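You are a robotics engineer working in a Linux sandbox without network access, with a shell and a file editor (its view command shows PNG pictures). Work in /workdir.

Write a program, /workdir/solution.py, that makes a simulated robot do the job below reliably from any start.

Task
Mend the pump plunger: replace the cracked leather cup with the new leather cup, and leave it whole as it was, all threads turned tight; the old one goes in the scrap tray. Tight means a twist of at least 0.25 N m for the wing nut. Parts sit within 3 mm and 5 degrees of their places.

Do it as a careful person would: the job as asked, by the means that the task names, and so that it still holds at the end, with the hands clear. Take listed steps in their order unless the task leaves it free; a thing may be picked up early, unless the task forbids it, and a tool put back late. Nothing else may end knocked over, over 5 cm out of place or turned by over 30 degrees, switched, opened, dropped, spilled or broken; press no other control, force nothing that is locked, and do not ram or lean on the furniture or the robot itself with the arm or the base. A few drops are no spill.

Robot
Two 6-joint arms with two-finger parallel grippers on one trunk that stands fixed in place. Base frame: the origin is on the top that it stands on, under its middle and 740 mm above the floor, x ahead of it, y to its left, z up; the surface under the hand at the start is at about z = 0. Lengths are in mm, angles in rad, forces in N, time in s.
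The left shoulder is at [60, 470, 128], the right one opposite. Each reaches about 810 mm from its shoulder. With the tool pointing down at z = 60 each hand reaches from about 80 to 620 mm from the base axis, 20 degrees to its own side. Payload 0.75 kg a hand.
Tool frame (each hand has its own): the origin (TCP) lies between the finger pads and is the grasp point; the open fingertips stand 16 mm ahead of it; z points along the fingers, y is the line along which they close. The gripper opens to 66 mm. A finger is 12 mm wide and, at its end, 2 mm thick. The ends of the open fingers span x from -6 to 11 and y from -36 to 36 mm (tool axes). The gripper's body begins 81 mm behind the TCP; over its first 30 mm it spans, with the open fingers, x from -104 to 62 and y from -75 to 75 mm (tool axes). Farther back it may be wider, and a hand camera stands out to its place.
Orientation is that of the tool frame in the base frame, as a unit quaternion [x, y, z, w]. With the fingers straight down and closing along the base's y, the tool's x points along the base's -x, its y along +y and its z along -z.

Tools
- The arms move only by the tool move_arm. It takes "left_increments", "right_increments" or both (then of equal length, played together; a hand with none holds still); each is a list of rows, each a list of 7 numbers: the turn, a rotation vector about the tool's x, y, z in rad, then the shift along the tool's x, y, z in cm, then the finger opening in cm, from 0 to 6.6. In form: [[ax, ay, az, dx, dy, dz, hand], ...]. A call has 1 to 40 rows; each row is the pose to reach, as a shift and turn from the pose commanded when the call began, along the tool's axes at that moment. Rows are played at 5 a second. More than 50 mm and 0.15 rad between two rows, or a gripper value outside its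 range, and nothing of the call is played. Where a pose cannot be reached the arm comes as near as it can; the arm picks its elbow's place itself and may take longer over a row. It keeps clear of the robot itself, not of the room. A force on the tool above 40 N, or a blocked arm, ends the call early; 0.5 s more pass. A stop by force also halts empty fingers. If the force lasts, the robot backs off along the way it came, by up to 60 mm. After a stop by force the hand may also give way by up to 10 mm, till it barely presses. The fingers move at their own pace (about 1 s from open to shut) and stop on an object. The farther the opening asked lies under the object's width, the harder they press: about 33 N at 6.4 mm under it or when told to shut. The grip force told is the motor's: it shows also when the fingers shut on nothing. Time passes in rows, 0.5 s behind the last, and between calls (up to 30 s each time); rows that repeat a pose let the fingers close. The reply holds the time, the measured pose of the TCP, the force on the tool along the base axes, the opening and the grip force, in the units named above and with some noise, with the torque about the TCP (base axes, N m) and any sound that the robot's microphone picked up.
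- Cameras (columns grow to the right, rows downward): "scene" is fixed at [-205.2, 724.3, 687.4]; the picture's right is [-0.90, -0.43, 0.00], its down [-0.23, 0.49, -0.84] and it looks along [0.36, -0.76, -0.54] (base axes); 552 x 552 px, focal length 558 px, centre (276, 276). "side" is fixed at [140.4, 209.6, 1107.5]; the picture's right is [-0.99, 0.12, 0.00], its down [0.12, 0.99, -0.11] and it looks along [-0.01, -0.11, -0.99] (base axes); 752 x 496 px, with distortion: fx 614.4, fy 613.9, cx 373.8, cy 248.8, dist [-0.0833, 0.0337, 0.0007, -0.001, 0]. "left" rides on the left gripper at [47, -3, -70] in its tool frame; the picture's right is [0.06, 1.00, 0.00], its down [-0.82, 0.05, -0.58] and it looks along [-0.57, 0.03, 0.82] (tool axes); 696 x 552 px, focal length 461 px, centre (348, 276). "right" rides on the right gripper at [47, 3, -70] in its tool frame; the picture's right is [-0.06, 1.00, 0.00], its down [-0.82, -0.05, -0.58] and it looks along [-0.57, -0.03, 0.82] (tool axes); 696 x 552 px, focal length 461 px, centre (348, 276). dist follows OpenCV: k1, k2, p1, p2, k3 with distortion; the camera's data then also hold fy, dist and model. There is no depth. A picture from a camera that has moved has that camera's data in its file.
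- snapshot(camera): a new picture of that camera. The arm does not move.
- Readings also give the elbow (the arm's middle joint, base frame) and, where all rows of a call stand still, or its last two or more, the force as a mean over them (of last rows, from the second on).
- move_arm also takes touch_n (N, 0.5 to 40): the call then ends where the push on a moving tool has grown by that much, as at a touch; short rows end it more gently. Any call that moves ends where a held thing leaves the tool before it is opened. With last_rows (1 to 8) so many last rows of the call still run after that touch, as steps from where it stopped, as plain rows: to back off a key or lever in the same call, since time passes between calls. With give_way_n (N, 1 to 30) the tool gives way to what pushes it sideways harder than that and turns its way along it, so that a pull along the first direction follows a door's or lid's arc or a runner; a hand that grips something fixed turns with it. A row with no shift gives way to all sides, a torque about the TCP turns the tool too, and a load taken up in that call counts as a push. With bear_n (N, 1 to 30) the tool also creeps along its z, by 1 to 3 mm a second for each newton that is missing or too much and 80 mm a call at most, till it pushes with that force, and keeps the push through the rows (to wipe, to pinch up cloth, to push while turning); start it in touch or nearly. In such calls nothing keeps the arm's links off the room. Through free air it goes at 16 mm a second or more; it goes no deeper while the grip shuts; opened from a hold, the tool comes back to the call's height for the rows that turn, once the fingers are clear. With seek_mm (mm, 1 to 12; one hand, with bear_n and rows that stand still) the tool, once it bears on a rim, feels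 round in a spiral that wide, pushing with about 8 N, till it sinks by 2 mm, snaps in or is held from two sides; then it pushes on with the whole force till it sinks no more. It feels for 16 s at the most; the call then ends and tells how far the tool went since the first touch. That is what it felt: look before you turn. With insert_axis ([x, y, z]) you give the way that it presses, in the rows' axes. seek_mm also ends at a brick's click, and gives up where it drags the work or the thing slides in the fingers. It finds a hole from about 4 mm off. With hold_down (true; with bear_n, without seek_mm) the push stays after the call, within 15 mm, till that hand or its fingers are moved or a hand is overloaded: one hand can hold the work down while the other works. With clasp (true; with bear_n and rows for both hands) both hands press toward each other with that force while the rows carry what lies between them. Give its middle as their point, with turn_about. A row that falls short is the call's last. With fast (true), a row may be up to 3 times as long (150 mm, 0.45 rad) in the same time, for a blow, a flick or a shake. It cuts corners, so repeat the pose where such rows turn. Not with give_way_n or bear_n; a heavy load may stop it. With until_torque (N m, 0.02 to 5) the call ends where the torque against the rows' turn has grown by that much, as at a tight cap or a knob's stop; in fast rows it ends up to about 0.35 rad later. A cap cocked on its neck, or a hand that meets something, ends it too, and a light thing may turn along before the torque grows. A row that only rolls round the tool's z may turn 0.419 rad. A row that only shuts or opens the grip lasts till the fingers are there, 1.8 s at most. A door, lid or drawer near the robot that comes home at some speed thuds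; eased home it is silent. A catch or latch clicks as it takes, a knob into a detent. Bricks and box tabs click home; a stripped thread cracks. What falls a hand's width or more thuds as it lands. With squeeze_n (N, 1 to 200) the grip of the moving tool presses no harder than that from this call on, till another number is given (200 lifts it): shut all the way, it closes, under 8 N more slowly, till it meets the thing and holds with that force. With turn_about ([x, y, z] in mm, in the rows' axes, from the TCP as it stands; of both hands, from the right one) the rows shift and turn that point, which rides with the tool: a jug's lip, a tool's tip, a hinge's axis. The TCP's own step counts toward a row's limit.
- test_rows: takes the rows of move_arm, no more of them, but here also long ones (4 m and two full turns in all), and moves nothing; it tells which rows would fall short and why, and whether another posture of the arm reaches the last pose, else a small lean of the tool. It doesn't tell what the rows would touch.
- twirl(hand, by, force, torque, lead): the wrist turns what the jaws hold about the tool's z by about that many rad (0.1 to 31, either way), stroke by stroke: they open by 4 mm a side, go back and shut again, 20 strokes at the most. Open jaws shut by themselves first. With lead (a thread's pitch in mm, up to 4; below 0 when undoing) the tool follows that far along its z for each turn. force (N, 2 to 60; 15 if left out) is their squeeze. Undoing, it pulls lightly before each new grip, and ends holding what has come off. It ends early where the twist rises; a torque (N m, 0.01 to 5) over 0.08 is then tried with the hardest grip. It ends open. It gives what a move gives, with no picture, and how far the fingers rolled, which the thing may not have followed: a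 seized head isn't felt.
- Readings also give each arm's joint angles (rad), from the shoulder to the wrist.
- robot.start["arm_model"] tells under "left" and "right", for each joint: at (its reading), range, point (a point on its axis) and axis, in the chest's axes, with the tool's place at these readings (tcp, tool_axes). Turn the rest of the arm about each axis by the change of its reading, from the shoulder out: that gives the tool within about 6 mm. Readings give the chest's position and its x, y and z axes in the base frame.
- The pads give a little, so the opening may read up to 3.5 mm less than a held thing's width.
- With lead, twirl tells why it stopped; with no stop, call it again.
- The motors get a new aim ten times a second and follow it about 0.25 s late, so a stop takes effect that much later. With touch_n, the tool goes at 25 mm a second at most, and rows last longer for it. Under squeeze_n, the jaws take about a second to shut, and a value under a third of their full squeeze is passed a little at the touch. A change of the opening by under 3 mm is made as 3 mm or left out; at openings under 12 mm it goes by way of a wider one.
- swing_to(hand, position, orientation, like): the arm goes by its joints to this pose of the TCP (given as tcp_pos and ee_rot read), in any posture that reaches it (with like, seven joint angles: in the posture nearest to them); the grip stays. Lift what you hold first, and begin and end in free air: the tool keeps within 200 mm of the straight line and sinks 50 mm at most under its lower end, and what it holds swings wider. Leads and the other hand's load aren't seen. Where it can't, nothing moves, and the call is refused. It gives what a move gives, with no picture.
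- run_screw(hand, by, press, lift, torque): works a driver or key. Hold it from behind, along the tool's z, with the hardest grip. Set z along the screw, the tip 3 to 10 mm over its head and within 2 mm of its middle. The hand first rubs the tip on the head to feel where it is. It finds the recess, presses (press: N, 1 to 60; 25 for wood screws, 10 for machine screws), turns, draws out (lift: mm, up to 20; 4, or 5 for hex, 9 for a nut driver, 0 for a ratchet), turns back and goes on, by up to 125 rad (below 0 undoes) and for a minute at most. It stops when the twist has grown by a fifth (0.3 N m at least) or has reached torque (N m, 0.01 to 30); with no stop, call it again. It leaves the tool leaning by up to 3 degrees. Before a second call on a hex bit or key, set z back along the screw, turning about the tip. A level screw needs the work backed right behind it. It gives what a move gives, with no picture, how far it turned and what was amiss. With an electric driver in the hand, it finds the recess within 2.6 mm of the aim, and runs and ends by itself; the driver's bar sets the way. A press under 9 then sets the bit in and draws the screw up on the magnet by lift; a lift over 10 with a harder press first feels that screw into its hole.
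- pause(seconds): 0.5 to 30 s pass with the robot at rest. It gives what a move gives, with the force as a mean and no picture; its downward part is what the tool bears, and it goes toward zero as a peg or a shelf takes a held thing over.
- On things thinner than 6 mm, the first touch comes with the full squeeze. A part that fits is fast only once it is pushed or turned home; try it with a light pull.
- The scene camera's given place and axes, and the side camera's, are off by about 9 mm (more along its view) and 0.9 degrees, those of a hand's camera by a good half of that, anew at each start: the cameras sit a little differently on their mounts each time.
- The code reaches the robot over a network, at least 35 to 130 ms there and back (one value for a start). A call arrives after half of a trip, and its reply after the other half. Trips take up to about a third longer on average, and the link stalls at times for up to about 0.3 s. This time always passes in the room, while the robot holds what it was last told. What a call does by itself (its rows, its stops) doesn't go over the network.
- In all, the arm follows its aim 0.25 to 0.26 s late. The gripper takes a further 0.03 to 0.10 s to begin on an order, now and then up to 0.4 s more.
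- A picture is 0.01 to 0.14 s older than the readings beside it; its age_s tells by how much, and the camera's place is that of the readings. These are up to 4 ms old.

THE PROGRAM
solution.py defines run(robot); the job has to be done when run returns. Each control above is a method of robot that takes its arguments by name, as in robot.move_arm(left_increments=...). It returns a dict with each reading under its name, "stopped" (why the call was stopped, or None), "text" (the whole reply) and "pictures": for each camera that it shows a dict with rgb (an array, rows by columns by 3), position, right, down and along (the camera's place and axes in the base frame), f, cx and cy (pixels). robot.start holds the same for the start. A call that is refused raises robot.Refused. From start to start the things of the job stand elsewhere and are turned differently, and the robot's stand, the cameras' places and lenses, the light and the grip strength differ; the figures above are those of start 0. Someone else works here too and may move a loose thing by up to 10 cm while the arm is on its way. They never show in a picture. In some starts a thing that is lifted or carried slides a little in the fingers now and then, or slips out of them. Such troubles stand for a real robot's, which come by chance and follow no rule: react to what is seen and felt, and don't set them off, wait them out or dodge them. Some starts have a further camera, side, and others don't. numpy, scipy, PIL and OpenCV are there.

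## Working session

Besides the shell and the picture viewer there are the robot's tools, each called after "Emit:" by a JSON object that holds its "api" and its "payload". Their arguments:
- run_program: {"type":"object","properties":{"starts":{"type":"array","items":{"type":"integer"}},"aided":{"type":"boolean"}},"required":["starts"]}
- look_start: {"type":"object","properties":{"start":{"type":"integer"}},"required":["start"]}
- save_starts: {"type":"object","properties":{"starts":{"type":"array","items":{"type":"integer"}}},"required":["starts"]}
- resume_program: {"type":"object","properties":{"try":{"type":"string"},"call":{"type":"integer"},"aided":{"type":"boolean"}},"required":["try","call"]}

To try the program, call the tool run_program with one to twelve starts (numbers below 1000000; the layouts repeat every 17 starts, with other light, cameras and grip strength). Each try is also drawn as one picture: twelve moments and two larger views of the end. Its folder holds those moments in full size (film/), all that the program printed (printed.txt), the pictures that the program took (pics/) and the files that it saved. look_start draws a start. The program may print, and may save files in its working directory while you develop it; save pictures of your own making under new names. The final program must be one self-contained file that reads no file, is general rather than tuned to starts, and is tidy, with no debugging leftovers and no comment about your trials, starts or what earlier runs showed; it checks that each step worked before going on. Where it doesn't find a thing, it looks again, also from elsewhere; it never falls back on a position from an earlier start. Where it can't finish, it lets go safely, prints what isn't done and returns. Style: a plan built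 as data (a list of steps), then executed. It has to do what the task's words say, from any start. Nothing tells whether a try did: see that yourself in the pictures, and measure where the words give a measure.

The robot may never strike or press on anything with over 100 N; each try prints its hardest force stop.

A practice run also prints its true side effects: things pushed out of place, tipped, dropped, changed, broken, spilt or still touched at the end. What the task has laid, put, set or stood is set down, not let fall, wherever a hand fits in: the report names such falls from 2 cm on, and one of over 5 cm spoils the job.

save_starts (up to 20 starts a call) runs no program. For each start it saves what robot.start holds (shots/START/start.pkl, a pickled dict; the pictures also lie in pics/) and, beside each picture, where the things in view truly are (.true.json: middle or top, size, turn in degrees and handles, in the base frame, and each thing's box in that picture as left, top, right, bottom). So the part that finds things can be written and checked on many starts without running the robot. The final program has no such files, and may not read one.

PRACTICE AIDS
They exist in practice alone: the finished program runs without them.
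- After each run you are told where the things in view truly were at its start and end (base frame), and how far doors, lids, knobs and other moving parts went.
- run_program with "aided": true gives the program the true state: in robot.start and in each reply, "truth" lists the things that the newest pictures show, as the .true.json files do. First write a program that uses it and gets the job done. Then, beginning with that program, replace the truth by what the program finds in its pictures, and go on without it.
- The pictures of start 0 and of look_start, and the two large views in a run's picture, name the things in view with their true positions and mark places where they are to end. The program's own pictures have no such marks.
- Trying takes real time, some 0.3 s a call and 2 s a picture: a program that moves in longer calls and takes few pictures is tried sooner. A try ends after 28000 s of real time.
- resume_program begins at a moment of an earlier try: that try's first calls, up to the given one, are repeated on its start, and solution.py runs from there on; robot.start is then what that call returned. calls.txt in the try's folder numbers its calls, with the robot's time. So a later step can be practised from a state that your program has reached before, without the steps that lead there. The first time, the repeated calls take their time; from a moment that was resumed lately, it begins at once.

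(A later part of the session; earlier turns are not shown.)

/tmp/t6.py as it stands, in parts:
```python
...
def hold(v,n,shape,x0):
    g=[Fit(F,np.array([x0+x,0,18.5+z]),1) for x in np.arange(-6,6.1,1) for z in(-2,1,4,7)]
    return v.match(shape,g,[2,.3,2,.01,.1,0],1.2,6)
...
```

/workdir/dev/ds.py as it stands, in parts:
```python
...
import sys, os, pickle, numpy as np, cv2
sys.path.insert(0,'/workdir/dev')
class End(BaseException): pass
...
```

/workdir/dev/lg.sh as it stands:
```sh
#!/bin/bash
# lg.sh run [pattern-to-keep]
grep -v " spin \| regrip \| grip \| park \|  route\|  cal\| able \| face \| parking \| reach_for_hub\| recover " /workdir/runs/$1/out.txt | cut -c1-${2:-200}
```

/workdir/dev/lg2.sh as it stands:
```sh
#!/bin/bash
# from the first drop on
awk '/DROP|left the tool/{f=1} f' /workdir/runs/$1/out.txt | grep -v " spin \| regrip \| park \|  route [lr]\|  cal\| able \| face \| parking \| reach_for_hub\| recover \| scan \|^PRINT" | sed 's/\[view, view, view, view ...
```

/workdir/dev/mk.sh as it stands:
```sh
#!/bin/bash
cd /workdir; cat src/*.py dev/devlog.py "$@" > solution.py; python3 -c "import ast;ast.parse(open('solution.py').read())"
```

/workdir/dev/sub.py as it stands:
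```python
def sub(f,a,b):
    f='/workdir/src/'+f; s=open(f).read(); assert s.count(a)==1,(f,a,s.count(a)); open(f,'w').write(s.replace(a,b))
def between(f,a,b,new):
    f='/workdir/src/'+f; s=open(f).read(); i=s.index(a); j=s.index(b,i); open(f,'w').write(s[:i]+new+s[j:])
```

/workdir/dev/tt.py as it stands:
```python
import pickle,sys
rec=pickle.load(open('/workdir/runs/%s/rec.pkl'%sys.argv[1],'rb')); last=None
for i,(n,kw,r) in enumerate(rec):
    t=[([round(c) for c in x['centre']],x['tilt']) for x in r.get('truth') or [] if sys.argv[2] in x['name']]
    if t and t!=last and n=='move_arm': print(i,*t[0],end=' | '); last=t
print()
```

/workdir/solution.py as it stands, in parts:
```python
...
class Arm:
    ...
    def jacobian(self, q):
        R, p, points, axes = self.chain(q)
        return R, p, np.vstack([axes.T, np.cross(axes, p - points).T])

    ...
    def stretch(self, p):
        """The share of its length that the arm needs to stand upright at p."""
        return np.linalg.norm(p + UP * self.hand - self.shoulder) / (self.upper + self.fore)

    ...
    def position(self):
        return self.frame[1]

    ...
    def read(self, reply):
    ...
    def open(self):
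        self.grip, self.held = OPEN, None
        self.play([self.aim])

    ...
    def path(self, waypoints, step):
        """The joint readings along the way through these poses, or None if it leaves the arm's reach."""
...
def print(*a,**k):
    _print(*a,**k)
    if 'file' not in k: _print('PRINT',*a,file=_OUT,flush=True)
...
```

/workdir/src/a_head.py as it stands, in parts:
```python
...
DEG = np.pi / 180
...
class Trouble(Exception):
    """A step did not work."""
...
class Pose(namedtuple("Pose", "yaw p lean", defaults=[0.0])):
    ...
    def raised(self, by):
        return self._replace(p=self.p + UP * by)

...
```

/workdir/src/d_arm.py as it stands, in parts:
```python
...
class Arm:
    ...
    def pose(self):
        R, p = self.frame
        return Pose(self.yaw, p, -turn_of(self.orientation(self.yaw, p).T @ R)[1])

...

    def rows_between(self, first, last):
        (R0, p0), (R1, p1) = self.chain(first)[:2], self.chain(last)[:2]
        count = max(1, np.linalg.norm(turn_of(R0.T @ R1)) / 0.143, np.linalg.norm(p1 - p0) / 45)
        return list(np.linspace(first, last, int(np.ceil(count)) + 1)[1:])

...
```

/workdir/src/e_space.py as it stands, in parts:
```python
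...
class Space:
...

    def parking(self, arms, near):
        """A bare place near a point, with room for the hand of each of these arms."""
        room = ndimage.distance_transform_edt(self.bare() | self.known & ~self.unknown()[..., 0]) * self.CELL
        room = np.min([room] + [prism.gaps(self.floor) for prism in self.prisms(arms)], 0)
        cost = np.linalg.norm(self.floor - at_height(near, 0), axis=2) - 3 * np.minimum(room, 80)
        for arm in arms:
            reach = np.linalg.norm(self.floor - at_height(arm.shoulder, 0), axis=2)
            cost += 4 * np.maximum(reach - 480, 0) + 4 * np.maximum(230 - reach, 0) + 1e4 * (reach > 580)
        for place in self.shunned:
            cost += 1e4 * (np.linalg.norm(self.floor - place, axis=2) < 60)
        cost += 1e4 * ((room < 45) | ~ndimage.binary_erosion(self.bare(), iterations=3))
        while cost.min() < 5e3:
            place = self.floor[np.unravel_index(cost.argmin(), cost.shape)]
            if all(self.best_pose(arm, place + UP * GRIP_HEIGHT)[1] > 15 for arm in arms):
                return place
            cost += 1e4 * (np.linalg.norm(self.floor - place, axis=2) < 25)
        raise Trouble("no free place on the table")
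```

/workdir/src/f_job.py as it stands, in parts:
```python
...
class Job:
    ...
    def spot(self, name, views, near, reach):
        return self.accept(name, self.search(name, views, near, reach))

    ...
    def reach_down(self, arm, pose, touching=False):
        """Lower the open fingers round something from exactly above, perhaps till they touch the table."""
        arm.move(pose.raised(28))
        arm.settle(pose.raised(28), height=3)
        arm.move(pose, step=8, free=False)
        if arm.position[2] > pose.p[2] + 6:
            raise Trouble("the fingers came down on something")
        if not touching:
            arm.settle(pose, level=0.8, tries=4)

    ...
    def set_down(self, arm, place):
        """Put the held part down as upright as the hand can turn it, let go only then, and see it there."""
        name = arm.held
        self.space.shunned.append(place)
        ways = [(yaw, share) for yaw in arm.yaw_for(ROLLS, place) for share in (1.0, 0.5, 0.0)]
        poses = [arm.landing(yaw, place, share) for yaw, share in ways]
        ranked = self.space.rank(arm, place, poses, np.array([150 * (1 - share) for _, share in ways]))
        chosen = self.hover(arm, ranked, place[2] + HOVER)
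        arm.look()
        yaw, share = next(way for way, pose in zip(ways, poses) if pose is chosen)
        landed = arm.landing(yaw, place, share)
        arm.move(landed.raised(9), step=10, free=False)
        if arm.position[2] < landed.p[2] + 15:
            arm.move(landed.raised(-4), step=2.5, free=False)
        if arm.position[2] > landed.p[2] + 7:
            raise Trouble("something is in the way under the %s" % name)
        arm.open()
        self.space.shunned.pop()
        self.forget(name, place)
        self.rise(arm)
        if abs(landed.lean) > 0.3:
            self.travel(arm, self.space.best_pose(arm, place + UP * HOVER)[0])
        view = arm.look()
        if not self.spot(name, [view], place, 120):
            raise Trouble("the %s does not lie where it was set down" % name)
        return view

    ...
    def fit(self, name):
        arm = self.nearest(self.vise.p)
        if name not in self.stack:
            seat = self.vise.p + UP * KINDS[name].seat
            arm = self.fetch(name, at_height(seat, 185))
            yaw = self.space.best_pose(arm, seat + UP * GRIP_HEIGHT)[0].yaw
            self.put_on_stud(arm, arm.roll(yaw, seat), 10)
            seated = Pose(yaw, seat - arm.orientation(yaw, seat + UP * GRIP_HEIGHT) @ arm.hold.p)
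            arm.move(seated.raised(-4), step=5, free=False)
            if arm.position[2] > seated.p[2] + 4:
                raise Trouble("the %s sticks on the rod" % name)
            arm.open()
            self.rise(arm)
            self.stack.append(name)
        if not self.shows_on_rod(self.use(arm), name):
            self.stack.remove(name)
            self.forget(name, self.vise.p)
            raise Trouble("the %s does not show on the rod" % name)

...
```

```bash
cd /workdir; cat > dev/jl.py <<'E'
"""jl.py run first last: joint-level lag at each move"""
import sys,os,numpy as np
run,a,b=sys.argv[1],int(sys.argv[2]),int(sys.argv[3])
d='/workdir/runs/%s/'%run; os.makedirs('/tmp/off',exist_ok=True); os.chdir('/tmp/off')
ns={'__name__':'sol'}; exec(compile(open(d+'solution.py').read(),'sol','exec'),ns); ns['REPLAY']=(d+'rec.pkl',b+1); ns['_print']=lambda *a,**k:k.get('file') and print(*a,**k)
class End(BaseException): pass
class R:
    start=None
    class Refused(Exception): pass
    def __getattr__(s,n): raise End()
mv=ns['Arm'].move; D=180/np.pi
def move(self,*w,**k):
    q0=self.q.copy(); goal=self.path(w,30)[-1]; mv(self,*w,**k); n=self.robot.n
    if n>=a:
        J=self.jacobian(self.q)[2][5]/D
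        print(n,'z %.1f/%.1f'%(self.position[2],w[-1].p[2]),'want',((goal-q0)*D)[1:4],'got',((self.q-q0)*D)[1:4],'lead',((self.aim-self.q)*D)[1:4],'lag',self.lag[1:4,0]*D,'fr',self.lag[1:4,1]*D,'dz/deg',J[1:4].round(1),'st %.3f'%self.stretch(self.position))
ns['Arm'].move=move; ns['Spy'].save=lambda s:None
try: ns['run'](R())
except End: pass
E
python3 dev/jl.py 032_start9 160 203
```

```text
160 z 65.8/66.0 want [ 4.05  1.72 -0.38] got [ 4.12  1.68 -0.42] lead [0.26 0.16 0.58] lag [-0.21 -0.04  0.63] fr [0.52 0.18 0.07] dz/deg [-4.9 -4.4 -0.1] st 0.513
162 z 31.2/32.1 want [4.08 3.26 0.49] got [4.21 3.3  0.23] lead [0.17 0.09 0.97] lag [-0.21 -0.04  0.63] fr [0.52 0.18 0.07] dz/deg [-4.9 -4.  -0.1] st 0.490
163 z 22.6/19.1 want [1.8  0.88 0.25] got [ 1.2   0.72 -0.01] lead [0.91 0.3  0.97] lag [-0.21 -0.04  0.63] fr [0.52 0.18 0.07] dz/deg [-4.9 -3.9 -0.1] st 0.487
165 z 59.4/62.0 want [-5.16 -3.53  0.56] got [-4.69 -3.45  0.13] lead [-1.2  -0.3   1.14] lag [-0.37 -0.07  0.63] fr [0.55 0.19 0.07] dz/deg [-4.9 -4.3 -0.1] st 0.509
168 z 59.1/62.0 want [  69.44 -107.93  -36.32] got [  73.31 -115.51  -35.87] lead [-3.69  7.31  0.1 ] lag [-1.58  2.33  0.49] fr [0.35 0.14 0.08] dz/deg [-10.   -4.7  -2.1] st 0.982
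169 z 29.3/44.4 want [-4.28 11.75 -0.05] got [-5.03 16.35  0.08] lead [-2.93  2.72  0.35] lag [-1.9   2.41  0.49] fr [0.41 0.15 0.08] dz/deg [-9.8 -4.6 -2.1] st 0.956
170 z 47.2/44.4 want [ 0.75 -4.6  -0.14] got [-0.12 -3.53  0.14] lead [-0.62  1.18  0.08] lag [-1.9   2.07  0.49] fr [0.41 0.21 0.08] dz/deg [-9.9 -4.8 -2.1] st 0.973
171 z 22.7/16.4 want [1.7  2.64 0.04] got [0.57 3.39 0.58] lead [-0.36  1.52 -0.05] lag [-1.9   2.07  0.49] fr [0.41 0.21 0.08] dz/deg [-9.9 -4.8 -2.1] st 0.966
172 z 66.3/62.0 want [ 1.13 -9.76 -0.65] got [ 0.46 -9.38 -0.45] lead [-0.81  1.48  0.21] lag [-1.69  1.95  0.43] fr [0.45 0.23 0.09] dz/deg [-9.9 -4.8 -2.1] st 0.982
174 z 64.7/62.0 want [-10.69  14.36  35.94] got [-11.3   15.    36.45] lead [-0.63  1.53  0.  ] lag [-1.5   1.74  0.25] fr [0.47 0.18 0.07] dz/deg [-10.1  -5.3  -0.1] st 0.976
176 z 47.8/45.7 want [ 0.04  3.54 -0.6 ] got [ 0.29  2.66 -0.81] lead [-1.75  2.81  0.12] lag [-1.5   2.02  0.23] fr [0.47 0.22 0.08] dz/deg [-10.1  -5.3  -0.1] st 0.970
177 z 37.9/45.7 want [-0.25  0.88  0.2 ] got [0.03 1.82 0.48] lead [-2.26  1.87  0.03] lag [-1.5   1.9   0.14] fr [0.47 0.21 0.07] dz/deg [-10.1  -5.2  -0.1] st 0.964
178 z 40.5/45.7 want [-0.28 -0.94 -0.28] got [-0.07 -0.35 -0.1 ] lead [-2.47  1.11 -0.15] lag [-1.5   1.71  0.14] fr [0.47 0.25 0.07] dz/deg [-10.   -5.2  -0.1] st 0.963
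179 z 48.2/45.7 want [-0.21 -0.59 -0.18] got [-0.37 -0.77 -0.21] lead [-2.32  1.29 -0.12] lag [-1.61  1.66  0.08] fr [0.49 0.26 0.09] dz/deg [-10.1  -5.3  -0.1] st 0.973
180 z 42.2/45.7 want [0.15 0.18 0.03] got [-0.01  1.16  0.03] lead [-0.95  0.94  0.08] lag [-1.61  1.34  0.08] fr [0.49 0.2  0.09] dz/deg [-10.1  -5.2  -0.1] st 0.964
181 z 49.9/45.7 want [ 0.16 -0.98  0.  ] got [ 0.02 -1.52 -0.03] lead [-0.81  1.48  0.11] lag [-1.61  1.45  0.08] fr [0.49 0.18 0.09] dz/deg [-10.1  -5.3  -0.1] st 0.971
182 z 42.6/45.7 want [0.14 0.54 0.03] got [0.11 1.19 0.13] lead [-0.79  0.99 -0.02] lag [-1.61  1.24  0.08] fr [0.49 0.15 0.09] dz/deg [-10.1  -5.3  -0.1] st 0.969
183 z 24.1/17.7 want [ 0.97  2.92 -0.1 ] got [ 0.68  2.23 -0.05] lead [-0.83  2.08 -0.05] lag [-1.61  1.24  0.08] fr [0.49 0.15 0.09] dz/deg [-10.1  -5.3  -0.1] st 0.965
184 z 61.8/62.0 want [-0.84 -5.64 -0.05] got [-0.39 -6.44  0.01] lead [-2.55  1.9   0.03] lag [-1.75  1.5   0.08] fr [0.51 0.14 0.09] dz/deg [-10.1  -5.3  -0.1] st 0.979
186 z 61.0/62.0 want [-0.44  0.79 -0.08] got [-0.04  0.21 -0.08] lead [-2.67  2.21  0.  ] lag [-1.75  1.68  0.08] fr [0.51 0.17 0.09] dz/deg [-10.1  -5.3  -0.1] st 0.976
188 z 45.6/46.0 want [-0.25  3.34 -0.08] got [-0.29  3.5  -0.09] lead [-2.62  2.05 -0.07] lag [-1.86  1.75  0.08] fr [0.53 0.17 0.09] dz/deg [-10.1  -5.3  -0.1] st 0.969
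189 z 48.3/46.0 want [ 0.05 -0.15  0.01] got [-0.07 -0.38 -0.1 ] lead [-1.74  1.8   0.19] lag [-1.86  1.82  0.08] fr [0.53 0.16 0.09] dz/deg [-10.1  -5.3  -0.1] st 0.971
190 z 47.1/46.0 want [0.12 0.23 0.11] got [0.01 0.22 0.12] lead [-1.23  1.98  0.18] lag [-1.86  1.82  0.08] fr [0.53 0.16 0.09] dz/deg [-10.1  -5.3  -0.1] st 0.970
191 z 47.7/46.0 want [ 0.11  0.   -0.01] got [ 0.01 -0.14  0.02] lead [-1.13  1.96  0.06] lag [-1.86  1.82  0.08] fr [0.53 0.16 0.09] dz/deg [-10.1  -5.3  -0.1] st 0.970
192 z 41.1/46.0 want [ 0.1   0.14 -0.03] got [ 0.09  1.09 -0.  ] lead [-1.12  1.03  0.06] lag [-1.86  1.52  0.08] fr [0.53 0.14 0.09] dz/deg [-10.1  -5.2  -0.1] st 0.965
193 z 50.4/46.0 want [ 0.01 -0.95 -0.02] got [-0.12 -1.57  0.01] lead [-1.74  1.64  0.05] lag [-1.86  1.61  0.08] fr [0.53 0.14 0.09] dz/deg [-10.1  -5.3  -0.1] st 0.972
194 z 45.1/46.0 want [ 0.13  0.62 -0.03] got [ 0.07  0.89 -0.  ] lead [-1.28  1.47  0.05] lag [-1.86  1.52  0.08] fr [0.53 0.14 0.09] dz/deg [-10.1  -5.3  -0.1] st 0.969
195 z 26.7/18.0 want [ 0.99  3.3  -0.03] got [ 0.14  3.26 -0.01] lead [-0.48  1.7   0.06] lag [-1.86  1.52  0.08] fr [0.53 0.14 0.09] dz/deg [-10.1  -5.3  -0.1] st 0.967
196 z 62.9/62.0 want [-0.48 -5.83  0.41] got [-0.28 -6.39  0.47] lead [-2.59  1.95  0.11] lag [-1.93  1.7   0.07] fr [0.53 0.14 0.08] dz/deg [-10.1  -5.3  -0.1] st 0.980
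198 z 59.9/62.0 want [ 0.03  0.11 -0.44] got [-0.06  0.68 -0.46] lead [-1.31  1.27  0.01] lag [-1.93  1.52  0.07] fr [0.53 0.14 0.08] dz/deg [-10.1  -5.3  -0.1] st 0.972
200 z 45.3/46.0 want [ 0.34  1.99 -0.03] got [0.11 2.57 0.01] lead [-1.07  1.07  0.03] lag [-1.93  1.34  0.07] fr [0.53 0.14 0.08] dz/deg [-10.1  -5.3  -0.1] st 0.967
201 z 48.0/46.0 want [ 0.23 -0.58 -0.04] got [-0.04 -0.44  0.07] lead [-0.79  0.93 -0.04] lag [-1.93  1.25  0.07] fr [0.53 0.15 0.08] dz/deg [-10.1  -5.3  -0.1] st 0.970
202 z 30.1/18.0 want [ 1.2   3.44 -0.11] got [0.91 1.69 0.07] lead [-1.1   3.16 -0.19] lag [-1.93  1.25  0.07] fr [0.53 0.15 0.08] dz/deg [-10.2  -5.3  -0.1] st 0.970
203 z 71.8/62.0 want [-0.14 -5.83 -0.48] got [-0.38 -7.22 -0.57] lead [-2.21  2.49  0.09] lag [-1.85  1.69  0.1 ] fr [0.53 0.14 0.08] dz/deg [-10.2  -5.4  -0.1] st 0.989
```

```bash
cd /workdir; for s in 14 9; do echo "#### $s"; dev/lg.sh 032_start$s 200 | sed -n '/tip collar/,$p' | grep -v " scan \|put_on_stud\|shows_on\|^PRINT\|reach_down" | sed 's/| others.*//' ; done | head -44
```

```text
#### 14
=== #352 tip collar t=528.5
#354 hover Pose([  75.2 -105.4   16.4] yaw 45 lean -0.65) rank 0 gap 8
#360-361 lift [R, collar, Fit([ 81.1 -99.5  11.4] yaw 0 tilt 180.0 sh 1.00)] -> None [  77.1 -103.3   61.2] roll 2.40 F[-0.  1. -4.] Mz 0.15 op 23.2 Fit([ 2.4 -0.   8.3] yaw 52 tilt 37.4 sh 1.00)
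#363 hover Pose([  77.2 -104.3   19.7] yaw -123 lean 0.92) rank 0 gap 1
#364-364 sight_hold [view] -> None [  79.8 -104.5   61.9] roll -0.53 F[1. 0. 2.] Mz -0.01 op 23.2 Fit([ 2.2 -0.  11.8] yaw 49 tilt 29.4 sh 0.91) TRUE [83.0, -90.0] z35.0 yaw -57.0 tilt 79
#369 test_rows t=None right hand would fall short: row 6, 7, 8 (row 6: the arm can't take that pose from this posture; short by 7.0 mm and 0.105 rad; another posture of the arm reaches the last pose)
#370 test_rows t=None right hand would fall short: row 6, 7 (row 6: the arm can't take that pose from this posture; short by 15.0 mm and 0.14 rad; another posture of the arm reaches the last pose)
#361-370 set_down [R, [  80. -100.    0.]] TROUBLE the right arm has no way to [  80. -100.   62.]
SCENARIO the right arm has no way to [  80. -100.   62.]
=== #370 fit the collar t=562.1
#385 spot collar 0.47 -> Fit([ 85.5 -95.5  -0.4] yaw -0 tilt 0.0 sh 0.47)  TRUE [81.0, -93.0] z-5.0 yaw -34.0 tilt 90 
#387 hover Pose([ 85.5 -95.5  18.1] yaw -4 lean 0.00) rank 0 gap 15
#388 spot collar 0.26 -> Fit([ 88.2 -90.   12.9] yaw -36 tilt 91.6 sh 0.54)  TRUE [81.0, -93.0] z-5.0 yaw -34.0 tilt 90 
#390 hover Pose([ 83.1 -97.1  16.4] yaw 54 lean -0.65) rank 0 gap 17
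#391 spot collar 0.26 -> Fit([ 87.9 -90.6  13.4] yaw -34 tilt 89.8 sh 0.75)  TRUE [81.0, -93.0] z-5.0 yaw -34.0 tilt 90 
#396-397 lift [R, collar, Fit([ 87.9 -90.6  13.4] yaw -34 tilt 89.8 sh 0.75)] -> None [ 84.6 -98.9  62. ] roll 2.60 F[ 0.  0. -5.] Mz 0.10 op 23.2 Fit([ 3.8 -0.   8.4] yaw 90 tilt 127.6 sh 1.00)
#399 hover Pose([  77.6 -103.6   16.9] yaw -123 lean 0.91) rank 0 gap -1
#400-400 sight_hold [view] -> None [  78.5 -103.6   62.2] roll -0.53 F[ 1. -4.  1.] Mz 0.15 op 23.2 Fit([4.4 0.3 6.6] yaw 90 tilt 127.9 sh 0.87) TRUE [78.0, -95.0] z54.0 yaw 79.0 tilt 3
#405 test_rows t=None right hand would fall short: row 6, 7, 8, 9, 10, 11, 12 (row 6: the arm can't take that pose from this posture; short by 10.0 mm and 0.122 rad; another posture of the arm reaches
#408 spot collar 0.26 -> Fit([ 81.9 -95.3  -0.6] yaw -0 tilt 0.0 sh 0.81)  TRUE [78.0, -94.0] z0.0 yaw 78.0 tilt 0 
#397-408 set_down [R, [  80. -100.    0.]] -> view [ 78.5 -98.5  64.7] roll 1.58 F[0. 1. 4.] Mz 0.02 op 66.1 
#410 hover Pose([ 81.9 -95.3  17.9] yaw -93 lean 0.00) rank 0 gap 13
#411 spot collar 0.26 -> Fit([ 81.6 -94.9  -0.8] yaw -0 tilt 0.0 sh 0.90)  TRUE [78.0, -94.0] z0.0 yaw 78.0 tilt 0 
#419-420 lift [R, collar, Fit([ 81.6 -94.9  -0.8] yaw -0 tilt 0.0 sh 0.90)] -> None [ 78.5 -95.5  57.3] roll -0.01 F[ 0.  0. -5.] Mz -0.03 op 24.7 Fit([ 0.  -0.  18.3] yaw 0 tilt 179.9 sh 1.00)
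#423-423 sight_hold [view] -> None rod+[  6.7  22.7 215.8] roll 0.00 F[1. 2. 2.] Mz -0.01 op 24.7 Fit([ 0. -0. 18.] yaw -0 tilt 179.8 sh 0.80) TRUE [191.0, -20.0] z199.0 yaw 65.0 tilt 0
#434 move_arm t=663.0 the right tool went since the first touch: [1.3, -2.1, -26.9]|stopped in row 5 (right hand): it sank and bears again, or is held from two sides; the commanded pose is now the mea
#### 9
=== #364 tip collar t=535.1
#366 hover Pose([ 208.1 -224.6   16.4] yaw 135 lean -0.65) rank 0 gap 28
#375-376 lift [R, collar, Fit([ 202.6 -219.1   12.2] yaw 0 tilt 180.0 sh 1.00)] -> None [ 207.5 -223.6   63.8] roll -1.82 F[ 0.  0. -5.] Mz -0.16 op 23.2 Fit([ 2.2 -0.   8.8] yaw 129 tilt 37.2 sh 1.00
#378 hover Pose([ 200.2 -215.6   19.9] yaw -88 lean 0.92) rank 0 gap 26
#379-379 sight_hold [view] -> None [ 198.4 -216.1   60.7] roll 0.53 F[-4. -1.  2.] Mz -0.12 op 23.2 Fit([ 2.1 -0.   7.9] yaw 129 tilt 36.5 sh 0.89) TRUE [205.0, -207.0] z37.0 yaw -180.0 tilt 90
#386 spot collar 0.26 -> Fit([ 201.7 -205.3   11.8] yaw -180 tilt 92.2 sh 0.52)  TRUE [209.0, -203.0] z-5.0 yaw -179.0 tilt 90 
#376-386 set_down [R, [ 200. -210.    0.]] -> view [ 200.1 -211.9   61.7] roll 0.00 F[-1. -1.  2.] Mz -0.01 op 65.8 
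TIPPED  TRUE [209.0, -203.0] z-5.0 yaw -179.0 tilt 90
=== #386 fit the collar t=571.0
#388 hover Pose([ 201.7 -197.3   17.9] yaw 90 lean 0.30) rank 0 gap 16
#389 spot collar 0.26 -> Fit([ 202.3 -209.5    7.8] yaw -177 tilt 92.5 sh 0.43)  TRUE [209.0, -203.0] z-5.0 yaw -179.0 tilt 90 
#394-395 lift [R, collar, Fit([ 202.3 -209.5    7.8] yaw -177 tilt 92.5 sh 0.43)] -> None [ 199.5 -201.3   59.6] roll -2.61 F[ 1. -0. -5.] Mz 0.02 op 23.2 Fit([-6.5  0.  12.1] yaw -90 tilt 104.8 sh 1.
#397 hover Pose([ 200.6 -212.    21.1] yaw -253 lean -0.65) rank 0 gap 33
#398-398 sight_hold [view] -> None [ 200.9 -211.6   63.1] roll -2.35 F[-0.  1.  2.] Mz -0.08 op 23.2 Fit([-4.8  0.2  7.9] yaw -90 tilt 113.0 sh 0.79) TRUE [207.0, -211.0] z45.0 yaw 177.0 tilt 145
#405 spot collar 0.26 -> Fit([ 199.6 -207.6    0.3] yaw -0 tilt 0.0 sh 0.67)  TRUE [206.0, -209.0] z-3.0 yaw 177.0 tilt 145 
#395-405 set_down [R, [ 200. -210.    0.]] -> view [ 200.6 -209.4   63.8] roll 0.00 F[ 2.  6. -0.] Mz 0.02 op 66.1 
```

```bash
cd /workdir; cat > /tmp/e.py <<'E'
import sys; sys.path.insert(0,'/workdir/dev')
from sub import *
sub('f_job.py','''        arm.move(pose, step=8, free=False)
        if arm.position[2] > pose.p[2] + 6:
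            raise Trouble("the fingers came down on something")
''','''        if not arm.lower(pose, 8, 6):
            raise Trouble("the fingers came down on something")
''')
sub('f_job.py','''            arm.move(seated.raised(-4), step=5, free=False)
            if arm.position[2] > seated.p[2] + 4:
''','''            if not arm.lower(seated.raised(-4), 5, 8):
''')
sub('d_arm.py','''    def rows_between(self, first, last):''','''    def lower(self, pose, step, slack):
        """Go down to a pose, aiming lower while only friction holds the hand up; tells whether it came this near."""
        for extra in (0, 4, 8):
            self.move(pose.raised(-extra), step=step, free=False)
            if self.position[2] < pose.p[2] + slack or self.force[2] > 10:
                break
        return self.position[2] < pose.p[2] + slack

    def rows_between(self, first, last):''')
sub('e_space.py','''    def parking(self, arms, near):
        """A bare place near a point, with room for the hand of each of these arms."""
''','''    def parking(self, arms, near):
        """A bare place near a point, with room for the hand of each of these arms; more if it has to lean."""
        ample = 160 if any(arm.held and arm.hold.tilt < 160 * DEG for arm in arms) else 80
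''')
sub('e_space.py','3 * np.minimum(room, 80)','3 * np.minimum(room, ample)')
sub('f_job.py','''        arm.open()
        self.space.shunned.pop()
''','''        arm.open()
''')
sub('f_job.py','''        if not self.spot(name, [view], place, 120):
            raise Trouble("the %s does not lie where it was set down" % name)
''','''        seen = self.spot(name, [view], place, 120)
        if seen is None:
            raise Trouble("the %s does not lie where it was set down" % name)
        if not seen.upside_down:
            self.space.shunned.pop()
''')
E
python3 /tmp/e.py; grep -h "came down on something\|sticks on the rod\|in the way under" runs/02[4-9]*/out.txt | grep -v PRINT | wc -l;  grep -l "came down on something\|sticks on the rod\|in the way under" runs/02[4-9]*/out.txt; grep -h -A1 "dropped\|DROP" runs/029_start17/out.txt | cut -c1-200
```

```text
0
#84 DROP wing nut row 2 at [183.  98. 220.] rod+ [  6.  61. 220.]
#82-84 set_down [L, [290. 150.   0.]] TROUBLE the wing nut left the fingers
--
#104 DROP wing nut row 7 at [157. 202. 188.] rod+ [-20. 164. 188.]
#102-104 set_down [L, [150. 200.   0.]] TROUBLE the wing nut left the fingers
--
#130 DROP wing nut row 19 at [329. 128. 126.] rod+ [152.  90. 126.]
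#128-130 set_down [L, [340.  90.   0.]] TROUBLE the wing nut left the fingers
--
#159 DROP wing nut row 6 at [280. 180. 131.] rod+ [102. 142. 131.]
#157-159 set_down [L, [240. 200.   0.]] TROUBLE the wing nut left the fingers
```

```bash
cd /workdir; cp -r src old/src_032; dev/mk.sh dev/trace.py dev/drop.py
```

```text
(no output)
```

Emit:
{"api": "run_program", "payload": {"starts": [18,19,23,24,25,26], "aided": true}}

```text
start 18: the program ran to its end; ended at 279 s after 216 calls; force stops 0; side effects: none; picture: runs/033_start18/film.png
truly, at the start (base frame, mm): new leather cup middle [100.0, 168.0, 9.0], turned -19.0 degrees; follower plate middle [184.0, -28.0, 130.0], turned 135.0 degrees; spacer collar middle [184.0, -28.0, 144.0], turned 135.0 degrees; wing nut middle [184.0, -28.0, 163.0], turned 135.0 degrees; cracked leather cup middle [184.0, -28.0, 113.0], turned 135.0 degrees; scrap top [365.0, -41.0, 4.0], turned 142.0 degrees; scrap tray middle [365.0, -41.0, 14.0], turned 142.0 degrees; pipe paste tin middle [71.0, -283.0, 25.0], turned 155.0 degrees; pump grease tin middle [240.0, -396.0, 35.0], turned 155.0 degrees
truly, at the end (base frame, mm): new leather cup middle [100.0, 168.0, 9.0], turned -19.0 degrees; follower plate middle [184.0, -28.0, 130.0], turned 135.0 degrees; spacer collar middle [183.0, -31.0, 164.0], turned 146.0 degrees; wing nut middle [264.0, -145.0, 13.0], turned -102.0 degrees; cracked leather cup middle [184.0, -28.0, 113.0], turned 135.0 degrees; scrap top [365.0, -41.0, 4.0], turned 142.0 degrees; pump grease tin middle [240.0, -396.0, 35.0], turned 155.0 degrees; pipe paste tin middle [71.0, -283.0, 25.0], turned 155.0 degrees; scrap tray middle [365.0, -41.0, 14.0], turned 142.0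 degrees
Trying to lay the collar aside: the collar left the fingers.
Trying to lay the collar aside: no proper hold on the collar.
Trying to lay the collar aside: no proper hold on the collar.
Trying to lay the collar aside: no proper hold on the collar.
Trying to lay the collar aside: no proper hold on the collar.
Trying to lay the collar aside: no proper hold on the collar.
Trying to lay the collar aside: no proper hold on the collar.
Trying to lay the collar aside: no proper hold on the collar.
Trying to lay the collar aside: no proper hold on the collar.
Trying to lay the collar aside: no proper hold on the collar.
Not done: lay the collar aside; lay the follower plate aside; put the cracked cup in the scrap tray; fit the new cup; fit the follower plate; fit the collar; start the wing nut on its thread; run the wing nut down; tighten the wing nut; draw the hands back.

start 19: the program ran to its end; ended at 368 s after 224 calls; force stops 0; side effects: none; picture: runs/033_start19/film.png
truly, at the start (base frame, mm): new leather cup middle [105.0, 339.0, 9.0], turned -173.0 degrees; follower plate middle [160.0, 100.0, 130.0], turned 90.0 degrees; spacer collar middle [160.0, 100.0, 144.0], turned 90.0 degrees; wing nut middle [160.0, 100.0, 163.0], turned 90.0 degrees; cracked leather cup middle [160.0, 100.0, 113.0], turned 90.0 degrees; scrap top [206.0, -122.0, 4.0], turned 53.0 degrees
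truly, at the end (base frame, mm): new leather cup middle [105.0, 339.0, 9.0], turned -173.0 degrees; follower plate middle [160.0, 100.0, 130.0], turned 90.0 degrees; spacer collar middle [160.0, 100.0, 144.0], turned 90.0 degrees; wing nut middle [250.0, 155.0, 10.0], turned 45.0 degrees; cracked leather cup middle [160.0, 100.0, 113.0], turned 90.0 degrees; scrap top [206.0, -122.0, 4.0], turned 53.0 degrees
Trying to lay the wing nut aside: the wing nut left the fingers.
Trying to lay the wing nut aside: the wing nut left the fingers.
Trying to lay the wing nut aside: the wing nut left the fingers.
Trying to lay the wing nut aside: the wing nut left the fingers.
Trying to lay the wing nut aside: the fingers came down on something.
Trying to lay the wing nut aside: the fingers came down on something.
Trying to lay the wing nut aside: the fingers came down on something.
Trying to lay the wing nut aside: the fingers came down on something.
Trying to lay the wing nut aside: the fingers came down on something.
Trying to lay the wing nut aside: the fingers came down on something.
Not done: lay the wing nut aside; lay the collar aside; lay the follower plate aside; put the cracked cup in the scrap tray; fit the new cup; fit the follower plate; fit the collar; start the wing nut on its thread; run the wing nut down; tighten the wing nut; draw the hands back.

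start 23: the program ran to its end; ended at 807 s after 533 calls; force stops 0; side effects: none; picture: runs/033_start23/film.png
truly, at the start (base frame, mm): new leather cup middle [134.0, 239.0, 9.0], turned -130.0 degrees; follower plate middle [160.0, 100.0, 130.0], turned 90.0 degrees; spacer collar middle [160.0, 100.0, 144.0], turned 90.0 degrees; wing nut middle [160.0, 100.0, 163.0], turned 90.0 degrees; cracked leather cup middle [160.0, 100.0, 113.0], turned 90.0 degrees; scrap top [263.0, -130.0, 4.0], turned 52.0 degrees
truly, at the end (base frame, mm): new leather cup middle [160.0, 100.0, 113.0], turned -179.0 degrees; follower plate middle [160.0, 100.0, 130.0], turned 84.0 degrees; spacer collar middle [160.0, 100.0, 144.0], turned 140.0 degrees; wing nut middle [160.0, 100.0, 163.0], turned 168.0 degrees; cracked leather cup middle [260.0, -134.0, 13.0], turned 171.0 degrees; scrap top [261.0, -132.0, 4.0], turned 52.0 degrees; scrap tray middle [261.0, -132.0, 14.0], turned 52.0 degrees; pump grease tin middle [-60.0, -200.0, 35.0], turned 110.0 degrees
Trying to lay the wing nut aside: the wing nut left the fingers.
Trying to lay the wing nut aside: the wing nut left the fingers.
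Trying to lay the collar aside: the collar left the fingers.
Trying to lay the follower plate aside: the follower plate left the fingers.
Trying to fit the follower plate: the follower plate left the fingers.
Trying to fit the collar: the collar sat askew in the fingers.
The wing nut is tightened with 0.45 N m.
The plunger is mended.

start 24: the program ran to its end; ended at 1029 s after 674 calls; force stops 0; side effects: none; picture: runs/033_start24/film.png
truly, at the start (base frame, mm): new leather cup middle [101.0, 184.0, 9.0], turned -39.0 degrees; follower plate middle [184.0, -28.0, 130.0], turned 135.0 degrees; spacer collar middle [184.0, -28.0, 144.0], turned 135.0 degrees; wing nut middle [184.0, -28.0, 163.0], turned 135.0 degrees; cracked leather cup middle [184.0, -28.0, 113.0], turned 135.0 degrees; scrap top [345.0, -232.0, 4.0], turned 113.0 degrees; scrap tray middle [345.0, -232.0, 14.0], turned 113.0 degrees; pipe paste tin middle [71.0, -283.0, 25.0], turned 155.0 degrees; pump grease tin middle [240.0, -396.0, 35.0], turned 155.0 degrees
truly, at the end (base frame, mm): new leather cup middle [184.0, -29.0, 113.0], turned 89.0 degrees; follower plate middle [183.0, -29.0, 130.0], turned 149.0 degrees; spacer collar middle [184.0, -29.0, 144.0], turned 139.0 degrees; wing nut middle [184.0, -28.0, 163.0], turned 11.0 degrees; cracked leather cup middle [344.0, -228.0, 13.0], turned 101.0 degrees; scrap top [346.0, -230.0, 4.0], turned 111.0 degrees; pump grease tin middle [240.0, -396.0, 35.0], turned 155.0 degrees; pipe paste tin middle [71.0, -283.0, 25.0], turned 155.0 degrees; scrap tray middle [346.0, -230.0, 14.0], turned 111.0 degrees
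Trying to lay the wing nut aside: the wing nut left the fingers.
Trying to lay the wing nut aside: the wing nut left the fingers.
Trying to lay the wing nut aside: the wing nut left the fingers.
Trying to lay the wing nut aside: the wing nut left the fingers.
Trying to fit the new cup: the new cup left the fingers.
Trying to start the wing nut on its thread: the wing nut cannot be brought squarely to its place.
The wing nut is tightened with 0.49 N m.
The plunger is mended.

start 25: the program ran to its end; ended at 856 s after 535 calls; force stops 0; side effects: pl nut was dropped, not set down; picture: runs/033_start25/film.png
truly, at the start (base frame, mm): new leather cup middle [341.0, 15.0, 9.0], turned 102.0 degrees; follower plate middle [255.0, -99.0, 130.0], turned 135.0 degrees; spacer collar middle [255.0, -99.0, 144.0], turned 135.0 degrees; wing nut middle [255.0, -99.0, 163.0], turned 135.0 degrees; cracked leather cup middle [255.0, -99.0, 113.0], turned 135.0 degrees; scrap top [440.0, -185.0, 4.0], turned 151.0 degrees; pump grease tin middle [311.0, -467.0, 35.0], turned 155.0 degrees; pipe paste tin middle [141.0, -354.0, 25.0], turned 155.0 degrees; scrap tray middle [440.0, -185.0, 14.0], turned 151.0 degrees
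truly, at the end (base frame, mm): new leather cup middle [255.0, -99.0, 113.0], turned 105.0 degrees; follower plate middle [255.0, -99.0, 130.0], turned 129.0 degrees; spacer collar middle [255.0, -99.0, 144.0], turned 129.0 degrees; wing nut middle [255.0, -99.0, 163.0], turned -45.0 degrees; cracked leather cup middle [441.0, -185.0, 13.0], turned 109.0 degrees; scrap top [440.0, -185.0, 4.0], turned 151.0 degrees; pipe paste tin middle [141.0, -354.0, 25.0], turned 155.0 degrees; pump grease tin middle [311.0, -467.0, 35.0], turned 155.0 degrees; scrap tray middle [440.0, -185.0, 14.0], turned 151.0 degrees
Trying to lay the wing nut aside: the wing nut left the fingers.
Trying to lay the wing nut aside: the wing nut left the fingers.
Trying to lay the wing nut aside: the wing nut left the fingers.
Trying to lay the wing nut aside: the wing nut left the fingers.
Trying to lay the wing nut aside: the wing nut left the fingers.
Trying to lay the wing nut aside: the wing nut left the fingers.
The wing nut is tightened with 0.47 N m.
The plunger is mended.

start 26: the program ran to its end; ended at 729 s after 463 calls; force stops 0; side effects: none; picture: runs/033_start26/film.png
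truly, at the start (base frame, mm): new leather cup middle [458.0, -53.0, 9.0], turned 63.0 degrees; follower plate middle [184.0, -42.0, 130.0], turned 45.0 degrees; spacer collar middle [184.0, -42.0, 144.0], turned 45.0 degrees; wing nut middle [184.0, -42.0, 163.0], turned 45.0 degrees; cracked leather cup middle [184.0, -42.0, 113.0], turned 45.0 degrees; scrap top [66.0, -196.0, 4.0], turned 64.0 degrees; leaflet middle [170.0, 238.0, 133.0], turned 38.0 degrees; scrap tray middle [66.0, -196.0, 14.0], turned 64.0 degrees
truly, at the end (base frame, mm): new leather cup middle [184.0, -43.0, 113.0], turned 90.0 degrees; follower plate middle [184.0, -42.0, 130.0], turned 102.0 degrees; spacer collar middle [184.0, -42.0, 144.0], turned 50.0 degrees; wing nut middle [184.0, -42.0, 163.0], turned -37.0 degrees; cracked leather cup middle [64.0, -202.0, 13.0], turned -51.0 degrees; scrap top [60.0, -201.0, 4.0], turned 63.0 degrees; leaflet middle [170.0, 238.0, 133.0], turned 38.0 degrees; scrap tray middle [60.0, -201.0, 14.0], turned 63.0 degrees
Trying to lay the wing nut aside: the wing nut left the fingers.
Trying to lay the follower plate aside: the follower plate left the fingers.
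Trying to put the cracked cup in the scrap tray: the cracked cup left the fingers.
Trying to fit the collar: the collar left the fingers.
The wing nut is tightened with 0.52 N m.
The plunger is mended.
```

```bash
cd /workdir; echo "### 18"; dev/lg.sh 033_start18 200 | sed -n '/lay the collar/,$p' | grep -v "^PRINT" | head -22; python3 dev/tt.py 033_start18 collar; echo "### 19"; dev/lg2.sh 033_start19 200 | sed 's/| others.*//' | head -60
```

```text
### 18
=== #96 lay the collar aside t=152.9
#99-103 reach_down [R, Pose([190.6 -23.7 156.5] yaw -106 lean 0.00)] -> None rod+[  0.1   0.3 157.7] roll -0.00 F[-0.  1.  3.] Mz 0.01 op 65.7 
#104-105 lift [R, collar, Fit([190.6 -23.7 138. ] yaw 0 tilt 0.0 sh 0.00)] -> None rod+[ -0.3  -0.5 212.3] roll -0.00 F[-3. -8. -5.] Mz 0.01 op 23.2 Fit([ 0.4 -0.  18.1] yaw 0 tilt 179.8 sh 1.00)
#107 DROP collar row 2 at [192. -87. 225.] rod+ [  1. -63. 225.]
#105-107 set_down [R, [ 190. -220.    0.]] TROUBLE the collar left the fingers
#108-111 shows_on_rod [R, collar] -> True rod+[ -3.3 -11.  219. ] roll -0.00 F[0. 4. 4.] Mz 0.00 op 66.1 
#114-123 reach_down [R, Pose([190.6 -23.7 156.5] yaw -106 lean 0.00)] -> None rod+[  0.    0.7 156.3] roll 0.00 F[1. 4. 0.] Mz 0.01 op 66.1 
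#129-139 reach_down [R, Pose([190.6 -23.7 156.5] yaw -106 lean 0.00)] -> None rod+[  0.2  -0.1 155.9] roll -0.00 F[2. 9. 1.] Mz 0.02 op 65.7 
#145-147 reach_down [R, Pose([190.6 -23.7 156.5] yaw -106 lean 0.00)] -> None rod+[ -0.1   0.3 157.6] roll 0.00 F[0. 1. 2.] Mz -0.05 op 66.1 
#153-155 reach_down [R, Pose([190.6 -23.7 156.5] yaw -106 lean 0.00)] -> None rod+[  0.1   0.4 156.5] roll -0.00 F[0. 0. 3.] Mz 0.00 op 65.7 
#161-167 reach_down [R, Pose([190.6 -23.7 156.5] yaw -106 lean 0.00)] -> None rod+[ -0.3  -0.5 155.4] roll 0.00 F[2. 9. 1.] Mz -0.05 op 66.1 
#173-181 reach_down [R, Pose([190.6 -23.7 156.5] yaw -106 lean 0.00)] -> None rod+[ -0.4  -0.4 157. ] roll 0.00 F[-0.  0.  3.] Mz -0.02 op 65.4 
#187-189 reach_down [R, Pose([190.6 -23.7 156.5] yaw -106 lean 0.00)] -> None rod+[ -0.5  -0.  157.2] roll 0.00 F[0. 2. 2.] Mz 0.02 op 66.1 
#195-202 reach_down [R, Pose([190.6 -23.7 156.5] yaw -106 lean 0.00)] -> None rod+[  0.1  -0.2 157.1] roll 0.00 F[-0.  2.  3.] Mz -0.04 op 66.1 
#208-211 reach_down [R, Pose([190.6 -23.7 156.5] yaw -106 lean 0.00)] -> None rod+[ -0.3  -0.7 156.6] roll -0.00 F[0. 3. 4.] Mz -0.04 op 66.1 
=== #212 get the hands free t=272.4
=== #214 set down what is held t=275.1
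=== #214 draw the hands back t=275.1
2 [184, -28, 144] 0 | 105 [184, -29, 200] 0 | 107 [184, -32, 164] 38 | 124 [183, -31, 165] 31 | 125 [183, -31, 164] 31 | 156 [184, -31, 164] 31 | 168 [183, -31, 164] 30 | 203 [184, -31, 164] 28 | 212 [183, -31, 164] 29 | 
### 19
#90 DROP wing nut row 7 at [234. 159. 223.] rod+ [ 76.  65. 223.]
#88-90 set_down [L, [160. 230.   0.]] TROUBLE the wing nut left the fingers
#91-94 shows_on_rod [L, wing nut] -> False rod+[ -2.8   7.6 209.1] roll -0.00 F[ 2. -7.  2.] Mz 0.02 op 66.0 
#109 spot wing nut 0.47 -> Fit([263.4 198.4  17.1] yaw 126 tilt 124.3 sh 0.87)  TRUE [273.0, 212.0] z-8.0 yaw -54.0 tilt 125 
#111 hover Pose([281.3 211.3  15.4] yaw 216 lean -0.65) rank 0 gap 61
#112 spot wing nut 0.26 -> Fit([265.4 199.   17.2] yaw 126 tilt 124.5 sh 0.76)  TRUE [273.0, 212.0] z-8.0 yaw -54.0 tilt 125 
#112-114 reach_down [L, Pose([283.2 212.   15.4] yaw 216 lean -0.65)] -> None [286.3 210.8  17. ] roll 1.49 F[2. 0. 3.] Mz -0.04 op 66.0 
#114-115 grip [L, wing nut, [47, 57]] -> None [285.7 211.   16.4] roll 1.49 F[-1.  1.  3.] Mz -0.05 op 53.8 
#115-116 lift [L, wing nut, Fit([265.4 199.   17.2] yaw 126 tilt 124.5 sh 0.76)] -> None [285.3 210.8  60.2] roll 1.50 F[-1. -1. -5.] Mz 0.06 op 53.8 Fit([19.   0.  13.6] yaw 90 tilt 93.0 sh 1.00)
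#118 DROP wing nut row 4 at [288. 218. 123.] rod+ [130. 124. 123.]
#116-118 set_down [L, [310. 290.   0.]] TROUBLE the wing nut left the fingers
#134 spot wing nut 0.47 -> Fit([327.9 232.9  13.8] yaw -58 tilt 103.6 sh 0.80)  TRUE [317.0, 235.0] z-10.0 yaw -58.0 tilt 100 
#137 hover Pose([304.7 220.7  17.2] yaw -152 lean 0.65) rank 0 gap 9
#138 spot wing nut 0.26 -> Fit([327.7 233.2  12.9] yaw -59 tilt 100.9 sh 0.71)  TRUE [317.0, 235.0] z-10.0 yaw -58.0 tilt 100 
#138-140 reach_down [L, Pose([304.5 220.6  17.2] yaw -152 lean 0.65)] -> None [305.1 220.7  18.2] roll 1.29 F[-3.  1.  9.] Mz 0.09 op 65.8 
#140-141 grip [L, wing nut, [47, 57]] -> None [305.3 220.7  18.1] roll 1.29 F[-1.  2.  8.] Mz 0.00 op 53.3 
#142 stopped in row 3 (left hand): the held thing left the tool; the commanded pose is now the measured one
#141-142 lift [L, wing nut, Fit([327.7 233.2  12.9] yaw -59 tilt 100.9 sh 0.71)] TROUBLE the wing nut left the fingers
#159 spot wing nut 0.47 -> Fit([339.  232.2  13.8] yaw -14 tilt 101.7 sh 0.75)  TRUE [336.0, 228.0] z-10.0 yaw -14.0 tilt 100 
#161 hover Pose([331.7 208.3  15.4] yaw 73 lean -0.65) rank 0 gap 35
#162 spot wing nut 0.26 -> Fit([339.1 232.2  14.5] yaw -13 tilt 103.6 sh 0.73)  TRUE [336.0, 228.0] z-10.0 yaw -14.0 tilt 100 
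#162-165 reach_down [L, Pose([331.8 208.4  15.4] yaw 73 lean -0.65)] -> None [331.8 207.1  15.1] roll -1.10 F[ 1. -1.  2.] Mz 0.07 op 66.0 
#165-166 grip [L, wing nut, [47, 57]] -> None [332.  207.5  14.9] roll -1.10 F[-1.  2.  4.] Mz -0.06 op 51.7 
#166-167 lift [L, wing nut, Fit([339.1 232.2  14.5] yaw -13 tilt 103.6 sh 0.73)] -> None [331.5 207.5  57.9] roll -1.11 F[ 1. -0. -4.] Mz -0.09 op 51.7 Fit([20.2 -0.  15.9] yaw 97 tilt 113.7 sh 1.00)
#169 heard: thud
#169 DROP wing nut row 17 at [351. 250. 182.] rod+ [193. 155. 182.]
#167-169 set_down [L, [350. 240.   0.]] TROUBLE the wing nut left the fingers
#185 spot wing nut 0.47 -> Fit([241.3 157.7  13.7] yaw 46 tilt 100.0 sh 0.54)  TRUE [250.0, 155.0] z-10.0 yaw 45.0 tilt 99 
#187 hover Pose([258.3 139.2  15.4] yaw 133 lean -0.65) rank 0 gap -10
#188 spot wing nut 0.26 -> Fit([240.5 157.4  14.3] yaw 45 tilt 100.4 sh 0.55)  TRUE [250.0, 155.0] z-10.0 yaw 45.0 tilt 99 
#188-191 reach_down [L, Pose([257.2 138.7  15.4] yaw 132 lean -0.65)] TROUBLE the fingers came down on something
#194 hover Pose([257.2 138.7  15.4] yaw 132 lean -0.65) rank 0 gap -10
#195 spot wing nut 0.26 -> Fit([240.4 156.8  14.6] yaw 45 tilt 99.8 sh 0.57)  TRUE [250.0, 155.0] z-10.0 yaw 45.0 tilt 99 
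#195-197 reach_down [L, Pose([257.4 138.4  15.4] yaw 133 lean -0.65)] TROUBLE the fingers came down on something
#200 hover Pose([255.2 140.8  16.1] yaw 133 lean -0.30) rank 0 gap -10
#201 spot wing nut 0.26 -> Fit([240.8 157.7  13.6] yaw 43 tilt 96.6 sh 0.49)  TRUE [250.0, 155.0] z-10.0 yaw 45.0 tilt 99 
#201-203 reach_down [L, Pose([255.1 141.2  16.1] yaw 131 lean -0.30)] TROUBLE the fingers came down on something
#206 hover Pose([257.3 138.7  15.4] yaw 131 lean -0.65) rank 0 gap -10
#207 spot wing nut 0.26 -> Fit([240.7 157.   13.8] yaw 45 tilt 98.4 sh 0.53)  TRUE [250.0, 155.0] z-10.0 yaw 45.0 tilt 99 
#207-209 reach_down [L, Pose([257.7 138.4  15.4] yaw 133 lean -0.65)] TROUBLE the fingers came down on something
#212 hover Pose([255.4 140.9  16.1] yaw 133 lean -0.30) rank 0 gap -10
#213 spot wing nut 0.26 -> Fit([240.3 157.4  12.8] yaw 44 tilt 96.6 sh 0.54)  TRUE [250.0, 155.0] z-10.0 yaw 45.0 tilt 99 
#213-215 reach_down [L, Pose([255.  141.2  16.1] yaw 132 lean -0.30)] TROUBLE the fingers came down on something
#218 hover Pose([257.3 138.7  15.4] yaw 132 lean -0.65) rank 0 gap -10
#219 spot wing nut 0.26 -> Fit([240.6 157.1  14.3] yaw 45 tilt 99.9 sh 0.55)  TRUE [250.0, 155.0] z-10.0 yaw 45.0 tilt 99 
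#219-221 reach_down [L, Pose([257.4 138.5  15.4] yaw 132 lean -0.65)] TROUBLE the fingers came down on something
=== #221 get the hands free t=362.3
=== #222 set down what is held t=363.5
=== #222 draw the hands back t=363.5
```

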